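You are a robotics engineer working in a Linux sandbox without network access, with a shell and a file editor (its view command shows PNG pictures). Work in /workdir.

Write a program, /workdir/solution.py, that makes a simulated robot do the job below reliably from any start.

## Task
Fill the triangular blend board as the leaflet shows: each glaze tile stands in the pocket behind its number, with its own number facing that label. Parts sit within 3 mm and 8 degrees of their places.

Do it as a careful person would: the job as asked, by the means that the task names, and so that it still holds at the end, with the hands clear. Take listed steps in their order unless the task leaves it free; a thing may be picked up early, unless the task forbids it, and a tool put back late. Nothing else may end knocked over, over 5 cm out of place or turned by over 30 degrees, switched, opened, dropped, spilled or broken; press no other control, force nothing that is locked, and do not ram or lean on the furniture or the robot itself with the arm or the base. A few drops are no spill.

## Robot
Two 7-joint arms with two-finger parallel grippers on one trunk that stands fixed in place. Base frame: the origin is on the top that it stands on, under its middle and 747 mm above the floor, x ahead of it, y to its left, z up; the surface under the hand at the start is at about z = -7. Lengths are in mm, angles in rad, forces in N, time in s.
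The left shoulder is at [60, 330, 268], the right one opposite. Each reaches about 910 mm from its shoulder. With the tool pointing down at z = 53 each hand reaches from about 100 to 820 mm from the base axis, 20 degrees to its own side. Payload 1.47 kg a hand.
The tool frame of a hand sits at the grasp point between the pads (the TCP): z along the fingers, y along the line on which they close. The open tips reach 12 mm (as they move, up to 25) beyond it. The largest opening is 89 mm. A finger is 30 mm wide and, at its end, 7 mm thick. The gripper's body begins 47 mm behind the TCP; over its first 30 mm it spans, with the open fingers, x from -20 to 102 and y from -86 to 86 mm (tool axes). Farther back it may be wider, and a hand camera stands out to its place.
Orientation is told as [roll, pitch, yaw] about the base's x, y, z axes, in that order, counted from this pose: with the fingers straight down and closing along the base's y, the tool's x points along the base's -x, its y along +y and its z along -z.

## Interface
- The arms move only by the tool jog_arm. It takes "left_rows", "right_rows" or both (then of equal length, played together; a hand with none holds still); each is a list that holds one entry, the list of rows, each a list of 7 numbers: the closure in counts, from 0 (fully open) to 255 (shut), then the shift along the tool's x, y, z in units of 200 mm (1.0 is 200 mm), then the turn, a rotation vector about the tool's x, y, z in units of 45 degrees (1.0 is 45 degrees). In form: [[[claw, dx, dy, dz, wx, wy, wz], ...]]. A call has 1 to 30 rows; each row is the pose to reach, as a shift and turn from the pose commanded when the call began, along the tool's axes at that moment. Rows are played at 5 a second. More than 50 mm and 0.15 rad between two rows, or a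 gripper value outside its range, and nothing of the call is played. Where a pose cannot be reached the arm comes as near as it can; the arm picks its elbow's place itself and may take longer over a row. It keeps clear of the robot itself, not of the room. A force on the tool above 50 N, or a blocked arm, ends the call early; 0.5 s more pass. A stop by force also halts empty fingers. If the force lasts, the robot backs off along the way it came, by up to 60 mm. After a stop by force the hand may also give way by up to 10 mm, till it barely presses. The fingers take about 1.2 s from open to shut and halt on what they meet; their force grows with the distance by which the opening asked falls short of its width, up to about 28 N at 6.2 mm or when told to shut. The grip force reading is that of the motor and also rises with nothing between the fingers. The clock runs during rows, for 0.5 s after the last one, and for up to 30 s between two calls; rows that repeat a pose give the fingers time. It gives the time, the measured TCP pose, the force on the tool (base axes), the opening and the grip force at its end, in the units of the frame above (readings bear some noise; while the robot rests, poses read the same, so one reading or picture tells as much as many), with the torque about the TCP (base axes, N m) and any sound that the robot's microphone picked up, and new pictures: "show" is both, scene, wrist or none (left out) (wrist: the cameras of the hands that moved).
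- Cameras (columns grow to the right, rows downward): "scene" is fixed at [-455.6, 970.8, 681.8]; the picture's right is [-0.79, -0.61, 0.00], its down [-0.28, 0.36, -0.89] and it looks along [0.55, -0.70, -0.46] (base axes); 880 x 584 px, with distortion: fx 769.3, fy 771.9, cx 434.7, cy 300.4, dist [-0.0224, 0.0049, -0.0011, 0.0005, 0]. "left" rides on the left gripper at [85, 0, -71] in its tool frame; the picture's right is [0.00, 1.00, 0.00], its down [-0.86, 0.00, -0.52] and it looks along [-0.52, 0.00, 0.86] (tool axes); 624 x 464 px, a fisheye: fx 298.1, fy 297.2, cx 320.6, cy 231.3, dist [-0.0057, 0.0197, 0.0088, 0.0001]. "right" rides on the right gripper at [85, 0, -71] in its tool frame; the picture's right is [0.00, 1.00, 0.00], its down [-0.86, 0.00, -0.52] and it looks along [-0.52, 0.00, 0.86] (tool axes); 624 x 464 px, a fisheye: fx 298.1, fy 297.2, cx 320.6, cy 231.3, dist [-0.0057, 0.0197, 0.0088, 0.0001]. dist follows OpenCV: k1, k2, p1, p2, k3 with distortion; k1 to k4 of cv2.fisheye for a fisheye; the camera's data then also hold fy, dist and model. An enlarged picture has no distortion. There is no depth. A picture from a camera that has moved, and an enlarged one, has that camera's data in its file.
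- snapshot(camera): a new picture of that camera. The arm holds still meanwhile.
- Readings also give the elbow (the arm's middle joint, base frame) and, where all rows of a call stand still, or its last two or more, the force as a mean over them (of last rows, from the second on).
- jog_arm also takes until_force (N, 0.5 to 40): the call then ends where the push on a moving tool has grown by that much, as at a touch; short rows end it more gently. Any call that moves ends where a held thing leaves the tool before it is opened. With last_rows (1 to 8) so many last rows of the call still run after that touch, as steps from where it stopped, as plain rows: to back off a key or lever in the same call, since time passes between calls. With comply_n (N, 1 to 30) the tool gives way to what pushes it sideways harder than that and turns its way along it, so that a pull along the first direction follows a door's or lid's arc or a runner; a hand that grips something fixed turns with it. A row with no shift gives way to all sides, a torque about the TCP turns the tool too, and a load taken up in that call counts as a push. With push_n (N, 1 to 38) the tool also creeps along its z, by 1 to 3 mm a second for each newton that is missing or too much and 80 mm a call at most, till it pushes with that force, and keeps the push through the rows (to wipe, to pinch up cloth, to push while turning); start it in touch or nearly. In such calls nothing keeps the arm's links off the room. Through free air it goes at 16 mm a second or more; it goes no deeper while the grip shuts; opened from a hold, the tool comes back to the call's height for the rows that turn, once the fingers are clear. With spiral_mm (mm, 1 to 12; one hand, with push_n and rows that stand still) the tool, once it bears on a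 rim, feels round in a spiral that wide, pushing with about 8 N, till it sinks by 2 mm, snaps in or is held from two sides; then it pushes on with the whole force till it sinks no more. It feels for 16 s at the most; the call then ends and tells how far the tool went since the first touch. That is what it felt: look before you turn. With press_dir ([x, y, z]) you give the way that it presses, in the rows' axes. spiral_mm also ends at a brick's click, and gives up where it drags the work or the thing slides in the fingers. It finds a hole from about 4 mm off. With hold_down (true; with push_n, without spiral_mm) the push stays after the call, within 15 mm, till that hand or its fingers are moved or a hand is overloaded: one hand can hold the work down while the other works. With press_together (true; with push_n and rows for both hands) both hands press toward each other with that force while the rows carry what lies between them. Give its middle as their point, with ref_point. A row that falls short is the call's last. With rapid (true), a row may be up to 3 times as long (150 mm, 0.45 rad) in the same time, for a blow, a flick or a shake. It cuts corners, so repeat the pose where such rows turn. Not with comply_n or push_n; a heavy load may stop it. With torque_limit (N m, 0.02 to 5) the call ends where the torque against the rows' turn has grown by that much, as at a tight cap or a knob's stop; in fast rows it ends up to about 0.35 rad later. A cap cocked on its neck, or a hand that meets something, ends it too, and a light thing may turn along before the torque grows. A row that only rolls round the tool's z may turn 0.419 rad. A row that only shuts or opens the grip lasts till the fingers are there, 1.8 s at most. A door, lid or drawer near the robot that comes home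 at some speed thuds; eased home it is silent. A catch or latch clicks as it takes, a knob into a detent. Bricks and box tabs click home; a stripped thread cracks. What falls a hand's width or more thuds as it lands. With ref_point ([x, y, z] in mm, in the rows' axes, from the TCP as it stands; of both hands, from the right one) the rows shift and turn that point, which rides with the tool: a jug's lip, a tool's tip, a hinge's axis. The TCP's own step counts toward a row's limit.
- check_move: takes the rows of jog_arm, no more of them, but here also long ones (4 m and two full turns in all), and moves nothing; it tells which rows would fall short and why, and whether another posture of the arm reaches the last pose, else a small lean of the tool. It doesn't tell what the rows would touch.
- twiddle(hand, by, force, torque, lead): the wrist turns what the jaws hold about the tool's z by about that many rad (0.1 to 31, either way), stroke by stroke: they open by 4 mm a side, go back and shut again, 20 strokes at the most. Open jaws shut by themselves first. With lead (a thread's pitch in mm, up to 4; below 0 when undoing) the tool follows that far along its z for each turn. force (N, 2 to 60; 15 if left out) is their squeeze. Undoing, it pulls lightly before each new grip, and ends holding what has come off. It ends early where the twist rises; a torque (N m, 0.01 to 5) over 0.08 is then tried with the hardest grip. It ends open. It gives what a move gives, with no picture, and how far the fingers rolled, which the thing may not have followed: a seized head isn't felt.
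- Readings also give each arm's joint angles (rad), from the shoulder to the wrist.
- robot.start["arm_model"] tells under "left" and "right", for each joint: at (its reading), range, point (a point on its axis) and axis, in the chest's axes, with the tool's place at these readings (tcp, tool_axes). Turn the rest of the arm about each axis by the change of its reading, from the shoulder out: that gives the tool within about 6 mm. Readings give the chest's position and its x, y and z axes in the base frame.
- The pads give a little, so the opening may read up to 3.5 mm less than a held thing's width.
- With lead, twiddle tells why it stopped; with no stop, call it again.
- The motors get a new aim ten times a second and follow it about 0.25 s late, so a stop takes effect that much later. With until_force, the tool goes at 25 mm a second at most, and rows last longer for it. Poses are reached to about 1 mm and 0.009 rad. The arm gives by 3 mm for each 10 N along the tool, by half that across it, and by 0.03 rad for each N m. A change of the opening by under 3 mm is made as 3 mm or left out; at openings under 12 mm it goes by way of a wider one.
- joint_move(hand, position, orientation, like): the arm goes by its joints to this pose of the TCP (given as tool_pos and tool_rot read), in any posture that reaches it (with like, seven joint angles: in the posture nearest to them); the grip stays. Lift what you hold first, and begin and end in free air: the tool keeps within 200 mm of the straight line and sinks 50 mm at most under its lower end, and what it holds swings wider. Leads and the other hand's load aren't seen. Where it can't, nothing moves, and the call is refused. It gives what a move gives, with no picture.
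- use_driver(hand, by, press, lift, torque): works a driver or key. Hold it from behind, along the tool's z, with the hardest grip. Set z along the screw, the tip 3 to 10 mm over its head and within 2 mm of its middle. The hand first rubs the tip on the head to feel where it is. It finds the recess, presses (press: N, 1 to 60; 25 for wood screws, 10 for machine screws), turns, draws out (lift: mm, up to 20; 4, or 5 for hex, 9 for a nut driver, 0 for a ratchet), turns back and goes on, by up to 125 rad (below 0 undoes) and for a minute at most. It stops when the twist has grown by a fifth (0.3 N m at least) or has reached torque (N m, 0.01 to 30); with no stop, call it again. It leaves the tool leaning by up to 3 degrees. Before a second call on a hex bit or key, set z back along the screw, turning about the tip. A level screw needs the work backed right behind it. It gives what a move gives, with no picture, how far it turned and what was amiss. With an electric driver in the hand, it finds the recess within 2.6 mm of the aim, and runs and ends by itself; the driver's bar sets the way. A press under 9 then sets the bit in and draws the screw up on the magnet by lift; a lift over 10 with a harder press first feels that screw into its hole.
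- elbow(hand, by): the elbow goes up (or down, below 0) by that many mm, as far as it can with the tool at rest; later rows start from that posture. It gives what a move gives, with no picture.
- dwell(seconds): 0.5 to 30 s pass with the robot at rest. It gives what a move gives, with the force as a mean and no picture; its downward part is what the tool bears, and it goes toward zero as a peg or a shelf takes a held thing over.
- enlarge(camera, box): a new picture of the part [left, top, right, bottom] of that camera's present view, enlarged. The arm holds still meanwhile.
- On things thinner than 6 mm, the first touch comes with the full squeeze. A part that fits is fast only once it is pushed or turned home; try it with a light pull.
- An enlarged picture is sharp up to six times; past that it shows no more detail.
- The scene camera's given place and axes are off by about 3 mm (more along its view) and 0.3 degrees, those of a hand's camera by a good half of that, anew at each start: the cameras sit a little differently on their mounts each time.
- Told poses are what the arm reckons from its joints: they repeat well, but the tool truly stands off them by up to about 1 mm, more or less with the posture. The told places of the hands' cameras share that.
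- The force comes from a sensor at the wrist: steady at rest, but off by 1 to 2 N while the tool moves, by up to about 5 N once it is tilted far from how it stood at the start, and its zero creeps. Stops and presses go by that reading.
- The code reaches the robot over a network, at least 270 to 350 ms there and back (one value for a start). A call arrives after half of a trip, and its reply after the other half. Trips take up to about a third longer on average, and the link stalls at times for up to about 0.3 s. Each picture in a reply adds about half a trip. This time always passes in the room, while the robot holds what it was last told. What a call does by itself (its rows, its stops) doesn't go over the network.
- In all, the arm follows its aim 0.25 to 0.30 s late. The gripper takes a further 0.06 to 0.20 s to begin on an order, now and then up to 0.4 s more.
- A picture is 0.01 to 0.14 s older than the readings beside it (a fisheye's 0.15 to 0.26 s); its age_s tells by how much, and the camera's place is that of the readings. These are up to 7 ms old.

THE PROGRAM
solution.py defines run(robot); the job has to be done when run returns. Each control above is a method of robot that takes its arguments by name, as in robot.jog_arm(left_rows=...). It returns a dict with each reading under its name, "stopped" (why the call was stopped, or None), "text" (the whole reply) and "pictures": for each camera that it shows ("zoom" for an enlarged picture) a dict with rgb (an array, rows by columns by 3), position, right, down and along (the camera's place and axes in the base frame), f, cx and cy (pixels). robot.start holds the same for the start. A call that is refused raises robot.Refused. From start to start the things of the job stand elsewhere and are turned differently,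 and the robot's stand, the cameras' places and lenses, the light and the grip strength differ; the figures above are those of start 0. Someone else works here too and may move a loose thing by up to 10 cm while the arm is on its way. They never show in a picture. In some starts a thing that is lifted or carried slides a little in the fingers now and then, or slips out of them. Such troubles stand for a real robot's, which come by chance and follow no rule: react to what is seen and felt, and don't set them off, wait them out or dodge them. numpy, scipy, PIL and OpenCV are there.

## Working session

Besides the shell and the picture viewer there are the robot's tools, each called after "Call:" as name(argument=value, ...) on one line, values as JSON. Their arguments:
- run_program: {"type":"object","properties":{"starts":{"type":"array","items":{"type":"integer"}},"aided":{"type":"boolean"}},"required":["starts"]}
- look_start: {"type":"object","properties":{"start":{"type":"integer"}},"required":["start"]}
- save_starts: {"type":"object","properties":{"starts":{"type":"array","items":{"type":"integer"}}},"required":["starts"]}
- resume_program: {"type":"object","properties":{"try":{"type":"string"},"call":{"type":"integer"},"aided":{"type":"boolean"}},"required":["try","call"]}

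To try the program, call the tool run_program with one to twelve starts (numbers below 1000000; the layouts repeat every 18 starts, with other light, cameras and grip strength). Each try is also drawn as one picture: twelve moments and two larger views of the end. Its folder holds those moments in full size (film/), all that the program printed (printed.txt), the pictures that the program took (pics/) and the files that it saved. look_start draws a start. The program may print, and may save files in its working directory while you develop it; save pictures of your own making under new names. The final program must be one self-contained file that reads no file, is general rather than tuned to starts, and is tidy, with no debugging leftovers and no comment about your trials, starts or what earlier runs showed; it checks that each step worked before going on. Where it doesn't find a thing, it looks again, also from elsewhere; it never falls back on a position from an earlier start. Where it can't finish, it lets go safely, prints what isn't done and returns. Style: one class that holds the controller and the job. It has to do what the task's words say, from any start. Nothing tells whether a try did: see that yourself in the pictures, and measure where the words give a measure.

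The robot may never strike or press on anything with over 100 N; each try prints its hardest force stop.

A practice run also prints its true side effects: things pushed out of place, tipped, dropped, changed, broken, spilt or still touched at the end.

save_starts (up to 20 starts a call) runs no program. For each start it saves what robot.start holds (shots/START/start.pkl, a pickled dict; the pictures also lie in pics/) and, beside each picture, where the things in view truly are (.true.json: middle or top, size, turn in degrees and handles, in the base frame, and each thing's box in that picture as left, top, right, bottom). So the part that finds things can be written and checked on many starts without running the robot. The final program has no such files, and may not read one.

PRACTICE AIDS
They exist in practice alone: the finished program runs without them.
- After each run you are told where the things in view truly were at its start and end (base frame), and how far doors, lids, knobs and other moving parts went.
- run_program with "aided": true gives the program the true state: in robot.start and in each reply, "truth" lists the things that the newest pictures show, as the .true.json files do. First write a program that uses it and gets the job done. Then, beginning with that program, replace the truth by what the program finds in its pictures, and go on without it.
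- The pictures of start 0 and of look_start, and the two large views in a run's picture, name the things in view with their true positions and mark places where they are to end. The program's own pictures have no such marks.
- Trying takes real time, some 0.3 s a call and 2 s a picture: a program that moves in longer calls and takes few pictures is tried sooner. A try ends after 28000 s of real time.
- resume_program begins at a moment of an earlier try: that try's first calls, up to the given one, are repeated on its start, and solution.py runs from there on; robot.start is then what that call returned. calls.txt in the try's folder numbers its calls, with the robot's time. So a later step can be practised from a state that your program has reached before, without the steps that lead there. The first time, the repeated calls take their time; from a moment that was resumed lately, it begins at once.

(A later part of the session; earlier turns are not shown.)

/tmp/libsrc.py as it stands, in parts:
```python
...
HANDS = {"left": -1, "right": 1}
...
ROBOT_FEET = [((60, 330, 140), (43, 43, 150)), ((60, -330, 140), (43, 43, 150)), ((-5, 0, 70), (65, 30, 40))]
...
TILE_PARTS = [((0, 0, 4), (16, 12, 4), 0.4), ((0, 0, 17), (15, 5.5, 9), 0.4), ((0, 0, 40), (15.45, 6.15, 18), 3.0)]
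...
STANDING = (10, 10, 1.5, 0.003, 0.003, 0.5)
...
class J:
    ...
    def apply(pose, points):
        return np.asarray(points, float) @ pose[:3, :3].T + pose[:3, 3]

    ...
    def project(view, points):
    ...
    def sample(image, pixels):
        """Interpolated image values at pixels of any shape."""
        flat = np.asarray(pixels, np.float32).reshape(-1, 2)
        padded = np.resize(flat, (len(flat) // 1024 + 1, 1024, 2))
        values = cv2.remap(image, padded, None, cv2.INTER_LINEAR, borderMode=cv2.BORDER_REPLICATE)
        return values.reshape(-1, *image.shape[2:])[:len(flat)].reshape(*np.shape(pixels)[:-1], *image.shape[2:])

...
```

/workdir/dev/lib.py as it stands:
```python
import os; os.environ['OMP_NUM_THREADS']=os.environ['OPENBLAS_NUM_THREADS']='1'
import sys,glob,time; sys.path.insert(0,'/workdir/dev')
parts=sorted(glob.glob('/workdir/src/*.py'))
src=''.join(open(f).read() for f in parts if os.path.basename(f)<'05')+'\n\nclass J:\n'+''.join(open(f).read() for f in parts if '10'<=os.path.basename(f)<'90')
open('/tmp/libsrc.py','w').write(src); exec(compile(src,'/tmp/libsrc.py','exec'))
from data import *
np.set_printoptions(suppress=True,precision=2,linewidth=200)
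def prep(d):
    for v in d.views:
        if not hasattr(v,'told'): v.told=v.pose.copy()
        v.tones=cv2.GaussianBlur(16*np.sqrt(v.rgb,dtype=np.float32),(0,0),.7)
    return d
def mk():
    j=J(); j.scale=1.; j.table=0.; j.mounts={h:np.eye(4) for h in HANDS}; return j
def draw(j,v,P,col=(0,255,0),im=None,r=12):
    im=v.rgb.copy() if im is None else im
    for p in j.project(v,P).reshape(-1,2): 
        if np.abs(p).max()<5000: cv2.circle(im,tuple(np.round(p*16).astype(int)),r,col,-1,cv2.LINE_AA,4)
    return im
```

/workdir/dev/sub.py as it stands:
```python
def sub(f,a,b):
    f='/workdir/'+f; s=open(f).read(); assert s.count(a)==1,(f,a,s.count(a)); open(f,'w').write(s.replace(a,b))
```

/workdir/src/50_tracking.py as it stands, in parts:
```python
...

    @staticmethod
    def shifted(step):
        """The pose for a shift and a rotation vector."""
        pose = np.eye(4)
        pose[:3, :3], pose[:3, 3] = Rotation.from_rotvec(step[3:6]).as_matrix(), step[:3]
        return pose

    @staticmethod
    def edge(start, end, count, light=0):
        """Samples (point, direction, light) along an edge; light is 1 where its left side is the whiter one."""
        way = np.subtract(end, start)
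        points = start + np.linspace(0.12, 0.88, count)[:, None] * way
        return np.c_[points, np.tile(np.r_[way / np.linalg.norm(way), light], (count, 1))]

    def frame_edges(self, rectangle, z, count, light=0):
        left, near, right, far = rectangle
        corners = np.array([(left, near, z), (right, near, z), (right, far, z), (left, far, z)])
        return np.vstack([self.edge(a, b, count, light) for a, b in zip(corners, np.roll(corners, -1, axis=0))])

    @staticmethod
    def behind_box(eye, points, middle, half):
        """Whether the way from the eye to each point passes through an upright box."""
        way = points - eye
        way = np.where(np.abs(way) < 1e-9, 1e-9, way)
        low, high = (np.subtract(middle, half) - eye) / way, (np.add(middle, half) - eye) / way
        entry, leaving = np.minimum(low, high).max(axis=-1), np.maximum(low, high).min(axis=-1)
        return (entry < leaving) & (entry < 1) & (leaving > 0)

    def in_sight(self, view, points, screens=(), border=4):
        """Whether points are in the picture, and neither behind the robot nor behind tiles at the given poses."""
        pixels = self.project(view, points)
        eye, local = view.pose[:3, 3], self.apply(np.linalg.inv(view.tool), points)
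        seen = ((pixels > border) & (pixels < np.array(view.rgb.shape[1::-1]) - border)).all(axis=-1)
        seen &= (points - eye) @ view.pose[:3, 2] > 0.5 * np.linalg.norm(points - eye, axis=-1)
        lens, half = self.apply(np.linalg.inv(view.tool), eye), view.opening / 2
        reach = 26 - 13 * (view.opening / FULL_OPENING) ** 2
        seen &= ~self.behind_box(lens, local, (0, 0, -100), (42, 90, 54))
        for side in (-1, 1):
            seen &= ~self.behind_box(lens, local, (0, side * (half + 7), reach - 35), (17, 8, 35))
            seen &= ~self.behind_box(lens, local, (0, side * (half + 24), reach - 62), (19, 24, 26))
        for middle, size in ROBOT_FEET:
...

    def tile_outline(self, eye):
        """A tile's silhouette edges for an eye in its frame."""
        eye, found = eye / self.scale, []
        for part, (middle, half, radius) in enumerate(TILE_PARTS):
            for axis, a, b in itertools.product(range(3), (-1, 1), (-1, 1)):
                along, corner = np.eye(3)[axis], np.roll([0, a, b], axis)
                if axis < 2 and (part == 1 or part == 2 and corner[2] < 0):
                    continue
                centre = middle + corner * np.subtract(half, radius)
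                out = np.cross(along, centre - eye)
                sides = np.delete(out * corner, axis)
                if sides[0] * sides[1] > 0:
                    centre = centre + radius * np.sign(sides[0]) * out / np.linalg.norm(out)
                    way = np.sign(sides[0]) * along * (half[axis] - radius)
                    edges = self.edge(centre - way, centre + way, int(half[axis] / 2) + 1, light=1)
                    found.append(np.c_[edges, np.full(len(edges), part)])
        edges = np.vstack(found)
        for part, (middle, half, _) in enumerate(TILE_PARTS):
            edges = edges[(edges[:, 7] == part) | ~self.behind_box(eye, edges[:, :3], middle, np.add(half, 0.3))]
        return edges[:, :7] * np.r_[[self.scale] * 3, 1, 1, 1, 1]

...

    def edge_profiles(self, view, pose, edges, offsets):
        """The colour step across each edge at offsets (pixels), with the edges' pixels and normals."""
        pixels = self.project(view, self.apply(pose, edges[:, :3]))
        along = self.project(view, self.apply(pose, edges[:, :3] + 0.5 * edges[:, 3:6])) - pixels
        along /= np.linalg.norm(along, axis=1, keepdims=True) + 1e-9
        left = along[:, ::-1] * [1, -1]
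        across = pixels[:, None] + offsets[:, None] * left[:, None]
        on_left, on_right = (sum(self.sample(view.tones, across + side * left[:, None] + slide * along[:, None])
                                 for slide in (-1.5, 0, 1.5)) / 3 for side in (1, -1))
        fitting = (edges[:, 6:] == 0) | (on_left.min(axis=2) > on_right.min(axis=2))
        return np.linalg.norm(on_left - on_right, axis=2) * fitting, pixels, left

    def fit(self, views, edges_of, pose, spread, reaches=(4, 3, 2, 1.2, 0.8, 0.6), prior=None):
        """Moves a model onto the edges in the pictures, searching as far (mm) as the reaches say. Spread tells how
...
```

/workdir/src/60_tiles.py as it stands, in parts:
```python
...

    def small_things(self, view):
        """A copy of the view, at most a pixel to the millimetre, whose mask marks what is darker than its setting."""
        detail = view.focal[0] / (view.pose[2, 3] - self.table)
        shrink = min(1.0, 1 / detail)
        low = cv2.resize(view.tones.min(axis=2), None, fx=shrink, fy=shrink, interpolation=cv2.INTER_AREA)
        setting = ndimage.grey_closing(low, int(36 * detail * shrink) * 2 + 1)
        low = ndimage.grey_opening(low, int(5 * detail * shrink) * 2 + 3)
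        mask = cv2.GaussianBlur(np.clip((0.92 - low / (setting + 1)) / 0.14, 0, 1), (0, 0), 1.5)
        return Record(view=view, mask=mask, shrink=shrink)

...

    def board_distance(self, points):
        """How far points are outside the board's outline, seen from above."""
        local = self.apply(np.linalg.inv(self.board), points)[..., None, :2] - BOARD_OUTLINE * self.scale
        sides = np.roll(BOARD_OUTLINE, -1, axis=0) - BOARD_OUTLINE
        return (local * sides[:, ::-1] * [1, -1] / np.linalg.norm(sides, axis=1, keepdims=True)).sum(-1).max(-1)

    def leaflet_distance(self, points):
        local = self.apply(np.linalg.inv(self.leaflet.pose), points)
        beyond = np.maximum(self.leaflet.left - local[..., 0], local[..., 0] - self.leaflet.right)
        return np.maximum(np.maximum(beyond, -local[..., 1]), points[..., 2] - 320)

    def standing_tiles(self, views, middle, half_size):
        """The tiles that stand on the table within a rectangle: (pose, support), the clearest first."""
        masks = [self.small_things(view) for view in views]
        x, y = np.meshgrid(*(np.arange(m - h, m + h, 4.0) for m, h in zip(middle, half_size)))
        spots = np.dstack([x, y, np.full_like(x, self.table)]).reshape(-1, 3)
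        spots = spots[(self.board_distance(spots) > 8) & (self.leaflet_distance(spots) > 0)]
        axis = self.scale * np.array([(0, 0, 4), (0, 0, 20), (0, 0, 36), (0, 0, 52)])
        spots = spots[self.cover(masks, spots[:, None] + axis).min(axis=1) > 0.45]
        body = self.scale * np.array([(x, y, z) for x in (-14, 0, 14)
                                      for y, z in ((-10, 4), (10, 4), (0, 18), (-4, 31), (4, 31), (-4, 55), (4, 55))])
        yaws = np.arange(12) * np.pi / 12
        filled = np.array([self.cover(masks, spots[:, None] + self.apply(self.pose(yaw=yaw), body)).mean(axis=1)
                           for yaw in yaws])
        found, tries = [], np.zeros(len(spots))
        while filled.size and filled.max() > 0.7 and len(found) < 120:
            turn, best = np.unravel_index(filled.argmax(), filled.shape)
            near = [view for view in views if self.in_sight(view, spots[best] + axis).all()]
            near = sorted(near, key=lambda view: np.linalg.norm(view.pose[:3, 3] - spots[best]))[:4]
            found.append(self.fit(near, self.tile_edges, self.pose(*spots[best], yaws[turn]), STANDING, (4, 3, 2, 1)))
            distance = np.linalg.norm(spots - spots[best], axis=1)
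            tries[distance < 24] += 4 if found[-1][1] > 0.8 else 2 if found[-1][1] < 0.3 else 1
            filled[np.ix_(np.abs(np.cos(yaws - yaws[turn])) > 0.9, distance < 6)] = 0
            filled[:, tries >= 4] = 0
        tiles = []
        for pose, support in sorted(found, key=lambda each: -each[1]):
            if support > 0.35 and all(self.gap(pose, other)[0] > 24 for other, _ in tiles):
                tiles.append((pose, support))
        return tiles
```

View /workdir/dev/m1.png

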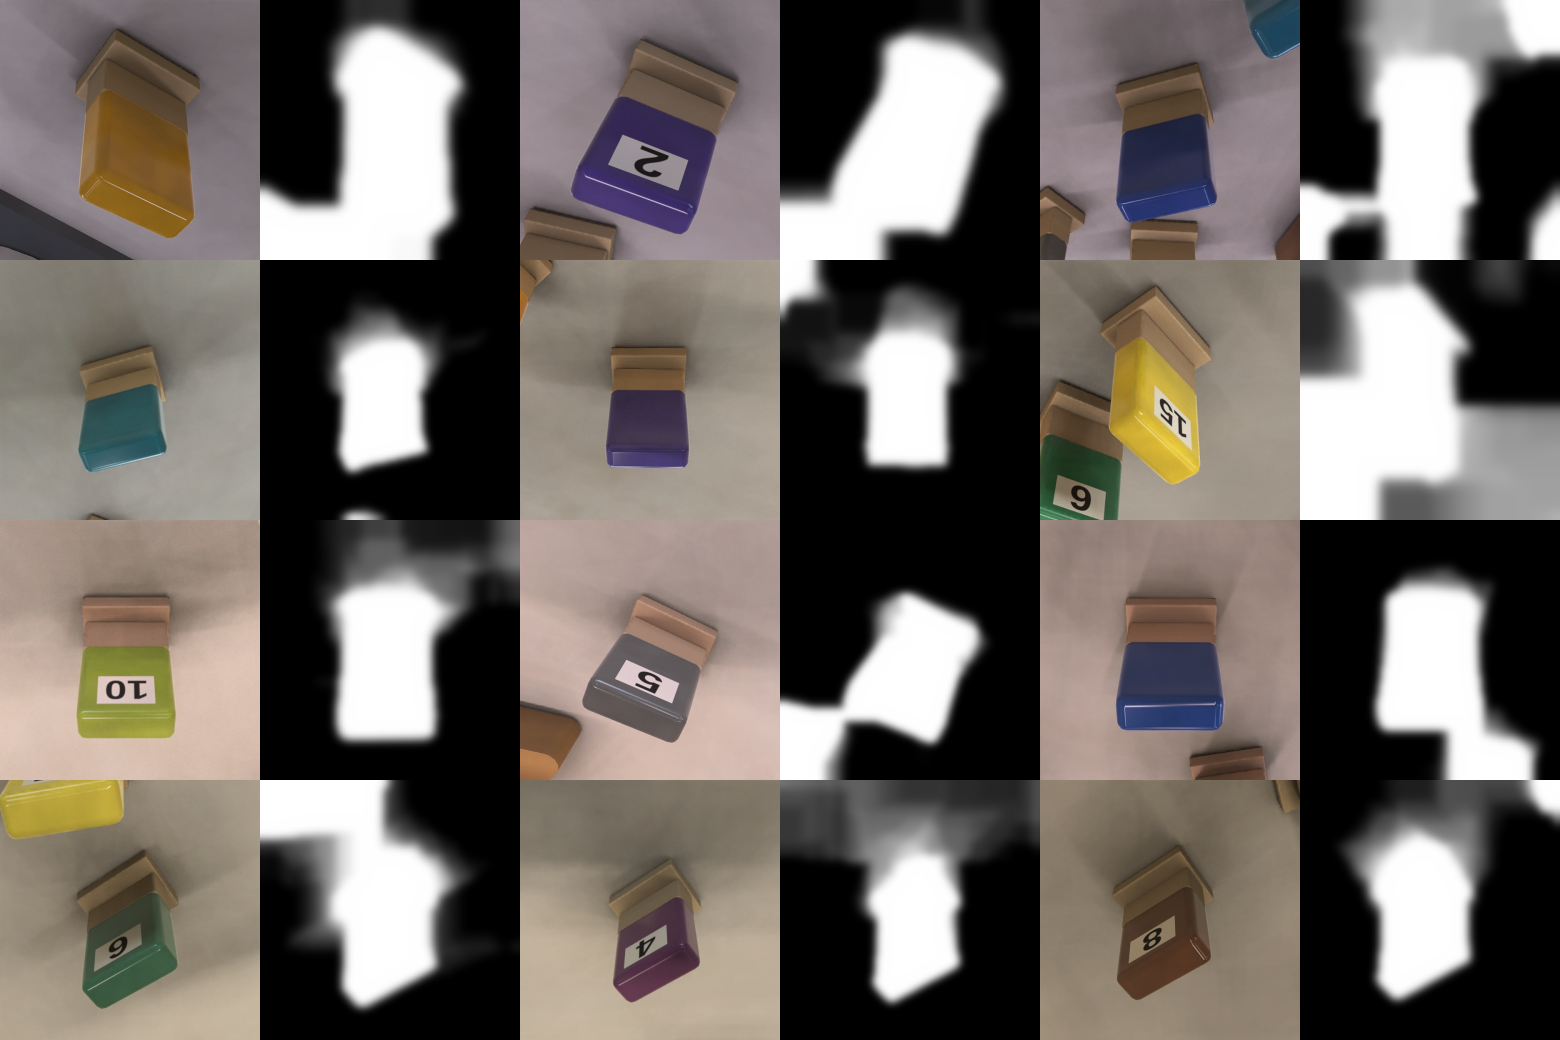

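```bash
cd /workdir && python3 - <<'E'
import sys; sys.path.insert(0,'/workdir/dev')
from sub import sub
s=open('src/50_tracking.py').read()
a=s.index('    def tile_outline'); b=s.index('    def edge_profiles')
s=s[:a]+'''    @staticmethod
    def tile_ridges(spacing):
        """Samples along those edges of a tile that can be part of its outline."""
        rows = []
        for part, (middle, half, radius) in enumerate(TILE_PARTS):
            for axis, a, b in itertools.product(range(3), (-1, 1), (-1, 1)):
                along, corner = np.eye(3)[axis], np.roll([0, a, b], axis)
                if axis == 2 or part == 0 or (part == 2 and corner[2] > 0):
                    count = int(np.ceil(2 * half[axis] / spacing))
                    for share in (2 * np.arange(count) + 1) / count - 1:
                        point = middle + (corner + 0.9 * share * along) * np.subtract(half, radius)
                        rows.append(np.r_[point, along, corner, radius, part])
        rows = np.array(rows)
        return Record(point=rows[:, :3], along=rows[:, 3:6], corner=rows[:, 6:9], radius=rows[:, 9:10], part=rows[:, 10])

    def tile_outlines(self, eyes, ridges):
        """For eyes in a tile's frame: points on its ridges, the way out of the outline, and which are on it."""
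        eyes = eyes[:, None] / self.scale
        out = np.cross(ridges.along, ridges.point - eyes)
        out *= np.sign((out * ridges.corner).sum(axis=2, keepdims=True)) / np.linalg.norm(out, axis=2, keepdims=True)
        points = ridges.point + ridges.radius * out
        shown = (out * ridges.corner).min(axis=2) >= 0
        for part, (middle, half, _) in enumerate(TILE_PARTS):
            shown &= (ridges.part == part) | ~self.behind_box(eyes, points, middle, np.add(half, 0.3))
        return points * self.scale, out, shown

    def tile_edges(self, view, pose, screens=(), on_table=True):
        """The edges of a tile's outline that the view shows; on the table, the outside is the whiter side."""
        eye = self.apply(np.linalg.inv(pose), view.pose[:3, 3])
        (points,), (out,), (shown,) = self.tile_outlines(eye[None], self.fine_ridges)
        along = np.cross(points - eye, out)
        edges = np.c_[points, along / np.linalg.norm(along, axis=1, keepdims=True), np.full(len(out), on_table)][shown]
        return edges[self.in_sight(view, self.apply(pose, edges[:, :3]), screens)]

    def outline_contrast(self, views, poses):
        """For many tile poses: how sharply the pictures change across the outline that such a tile would have."""
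        total, weights = np.zeros(len(poses)), np.zeros(len(poses))
        for view in views:
            weight = self.trust(view, poses[:, :3, 3] + 30 * poses[:, :3, 2])
            for chunk in np.array_split(np.flatnonzero(weight), 1 + len(poses) // 2000) if weight.any() else ():
                turns, places = poses[chunk, :3, :3], poses[chunk, :3, 3]
                points, out, shown = self.tile_outlines(np.einsum("nab,na->nb", turns, view.pose[:3, 3] - places),
                                                        self.coarse_ridges)
                owner = np.nonzero(shown)[0]
                inside, outside = (self.sample(view.tones, self.project(view, places[owner] + np.einsum(
                    "nab,nb->na", turns[owner], (points + side * out)[shown]))) for side in (-2.2, 2.2))
                step = np.tanh(np.linalg.norm(outside - inside, axis=1) / 45)
                step *= np.where(outside.min(axis=1) > inside.min(axis=1), 1, 0.4)
                total[chunk] += weight[chunk] * np.bincount(owner, step, len(chunk)) / shown.sum(axis=1)
            weights += weight
        return total / np.maximum(weights, 0.3)

    def trust(self, view, points):
        """How much a view counts for what is at the points."""
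        distance = np.linalg.norm(points - view.pose[:3, 3], axis=1)
        return self.in_sight(view, points, border=12) * np.clip((650 - distance) / 300, 0, 1)

'''+s[b:]
open('src/50_tracking.py','w').write(s)
s=open('src/60_tiles.py').read()
a=s.index('    def small_things'); b=s.index('    def board_distance')
s=s[:a]+'''    def stand_out(self, views, shapes):
        """For shapes, each a set of points: how far each point looks darker than the table around it."""
        total, weights = np.zeros(shapes.shape[:-1]), np.zeros(len(shapes))
        for view in views:
            weight = self.trust(view, shapes.mean(axis=1))
            if weight.any():
                detail = view.focal[0] / (view.pose[2, 3] - self.table)
                shrink = min(1.0, 1 / detail)
                low = cv2.resize(view.tones.min(axis=2), None, fx=shrink, fy=shrink, interpolation=cv2.INTER_AREA)
                setting = ndimage.grey_closing(low, int(36 * detail * shrink) * 2 + 1)
                low = ndimage.grey_opening(low, int(5 * detail * shrink) * 2 + 3)
                mask = cv2.GaussianBlur(np.clip((0.92 - low / (setting + 1)) / 0.14, 0, 1), (0, 0), 1.5)
                pixels = (self.project(view, shapes[weight > 0]) + 0.5) * shrink - 0.5
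                total[weight > 0] += weight[weight > 0, None] * self.sample(mask, pixels)
                weights += weight
        return total / np.maximum(weights, 0.3)[:, None]

'''+s[b:s.index('    def standing_tiles')]+'''    def best_fits(self, views, poses, spread, limit):
        """Fits tiles from the most promising of many poses; gives (pose, support) of distinct tiles, clearest first."""
        scores, tries, found = self.outline_contrast(views, poses), np.zeros(len(poses)), []
        middles = poses[:, :3, 3] + 30 * poses[:, :3, 2]
        while len(found) < limit and scores.max(initial=0) > 0.3:
            best = scores.argmax()
            near = sorted(views, key=lambda view: -self.trust(view, middles[best, None])[0])[:4]
            near = [view for view in near if self.trust(view, middles[best, None])[0] > 0]
            found.append(self.fit(near, self.tile_edges, poses[best], spread, (4, 3, 2, 1)))
            distance = np.linalg.norm(middles - middles[best], axis=1)
            tries[distance < 24] += 4 if found[-1][1] > 0.8 else 2 if found[-1][1] < 0.3 else 1
            alike = np.abs((poses[:, :3, :3] * poses[best, :3, :3]).sum(axis=1)).min(axis=1) > 0.9
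            scores[(alike & (distance < 6)) | (tries >= 4)] = 0
        tiles = []
        for pose, support in sorted(found, key=lambda each: -each[1]):
            if support > 0.4 and all(self.tile_spacing(pose, other) > 22 for other, _ in tiles):
                tiles.append((pose, support))
        return tiles

    def tile_spacing(self, a, b):
        return np.linalg.norm(self.apply(a, (0, 0, 30)) - self.apply(b, (0, 0, 30)))

    def standing_tiles(self, views, middle, half_size):
        """The tiles that stand on the table within a rectangle."""
        x, y = np.meshgrid(*(np.arange(m - h, m + h, 4.0) for m, h in zip(middle, half_size)))
        spots = np.dstack([x, y, np.full_like(x, self.table)]).reshape(-1, 3)
        robot = np.min([np.hypot(*(spots - middle)[:, :2].T) for middle, _ in ROBOT_FEET], axis=0)
        spots = spots[(self.board_distance(spots) > 8) & (self.leaflet_distance(spots) > 0) & (robot > 72)]
        axis = self.scale * np.array([(0, 0, 4), (0, 0, 20), (0, 0, 36), (0, 0, 52)])
        spots = spots[self.stand_out(views, spots[:, None] + axis).min(axis=1) > 0.55]
        poses = np.tile([self.pose(yaw=yaw) for yaw in np.arange(12) * np.pi / 12], (len(spots), 1, 1, 1))
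        poses[:, :, :3, 3] = spots[:, None]
        return self.best_fits(views, poses.reshape(-1, 4, 4), STANDING, 6 + np.prod(half_size) / 2500)

'''
open('src/60_tiles.py','w').write(s)
sub('dev/lib.py',"for h in HANDS}; return j","for h in HANDS}; j.fine_ridges=j.tile_ridges(4); j.coarse_ridges=j.tile_ridges(12); return j")
E
cd dev && python3 t_read.py
```

```text
== 0
 wrong by colour [(7, np.int64(11)), (12, np.int64(13)), (11, np.int64(12)), (0, np.int64(7))] t5.5 low [0.84 0.85 0.89] 15 false [(521, 675, 0.59), (483, 679, 0.48), (570, 670, 0.45)]
  [2.24 1.17 0.19 1.53] dz 0.1 ['11:11 su0.96 [0.79 0.74 0.48]']
== 13
 wrong by colour [] t4.5 low [0.77 0.79 0.81] 15 false [(602, 381, 0.41)]
  [5.32 1.72 0.22 3.11] dz -0.2 ['8:8 su0.78 [0.98 0.87 0.44]', '6:0b su0.78 [0.18 0.15 0.03]']
== 9
 wrong by colour [] t5.3 low [0.72 0.86 0.9 ] 15 false [(549, -558, 0.45), (-11, -348, 0.44), (6, -276, 0.41)]
  [2.18 0.67 0.07 2.06] dz 0.4 ['15:None su0.93 [0.85 0.82 0.34]']
== 1
 wrong by colour [] t4.6 low [0.84 0.84 0.85] 15 false [(309, -676, 0.47), (281, -677, 0.45)]
  [1.81 1.32 0.09 1.77] dz 0.4 ['11:None su0.91 [0.76 0.73 0.47]', '6:6 su0.96 [0.95 0.87 0.44]', '15:None su0.96 [0.82 0.81 0.34]']
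== 10
 wrong by colour [] t5.0 low [0.84 0.88 0.88] 15 false [(517, 676, 0.57), (490, 676, 0.5), (285, 692, 0.49), (380, 686, 0.41)]
  [1.67 2.25 0.21 1.09] dz -0.1 ['11:11 su0.86 [0.81 0.75 0.41]', '7:0b su0.95 [0.53 0.51 0.03]', '12:12 su0.79 [0.97 0.84 0.4 ]']
== 12
 wrong by colour [] t5.2 low [0.79 0.86 0.86] 15 false [(602, 692, 0.59), (556, 691, 0.57), (493, 696, 0.49), (579, 688, 0.46)]
  [1.52 1.6  0.11 2.02] dz 0.0 ['11:None su1.00 [0.78 0.75 0.46]', '15:None su1.00 [0.84 0.83 0.35]']
== 16
 wrong by colour [(12, np.int64(11)), (7, np.int64(12)), (11, np.int64(7))] t4.2 low [0.8  0.82 0.84] 15 false []
  [1.29 2.04 0.11 1.79] dz 0.1 ['15:None su0.94 [0.85 0.84 0.31]', '11:11 su0.95 [0.87 0.71 0.34]']
== 3
 wrong by colour [] t6.5 low [0.76 0.76 0.79] 15 false [(540, 712, 0.64), (602, -565, 0.57), (505, 713, 0.56), (480, 711, 0.54)]
  [1.37 1.23 0.14 1.1 ] dz -0.3 ['12:Noneb su0.93 [0.28 0.26 0.18]']
== 5
 wrong by colour [] t5.5 low [0.85 0.86 0.89] 15 false [(506, 715, 0.58), (471, 714, 0.54), (547, 717, 0.52), (158, 708, 0.51)]
  [1.73 0.84 0.22 1.38] dz -0.2 ['11:None su0.78 [0 0 0]']
== 6
 wrong by colour [] t4.5 low [0.84 0.85 0.87] 15 false [(630, 425, 0.4)]
  [1.34 2.43 0.07 2.16] dz 0.4 ['11:11 su0.93 [0.78 0.72 0.46]', '15:None su0.96 [0.81 0.8  0.34]']
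== 8
 wrong by colour [] t5.1 low [0.83 0.9  0.9 ] 15 false [(479, -457, 0.44), (313, -675, 0.42), (5, 276, 0.4), (541, -462, 0.4)]
  [1.13 0.81 0.11 2.13] dz 0.3 ['11:11 su0.95 [0.8  0.75 0.42]']
```

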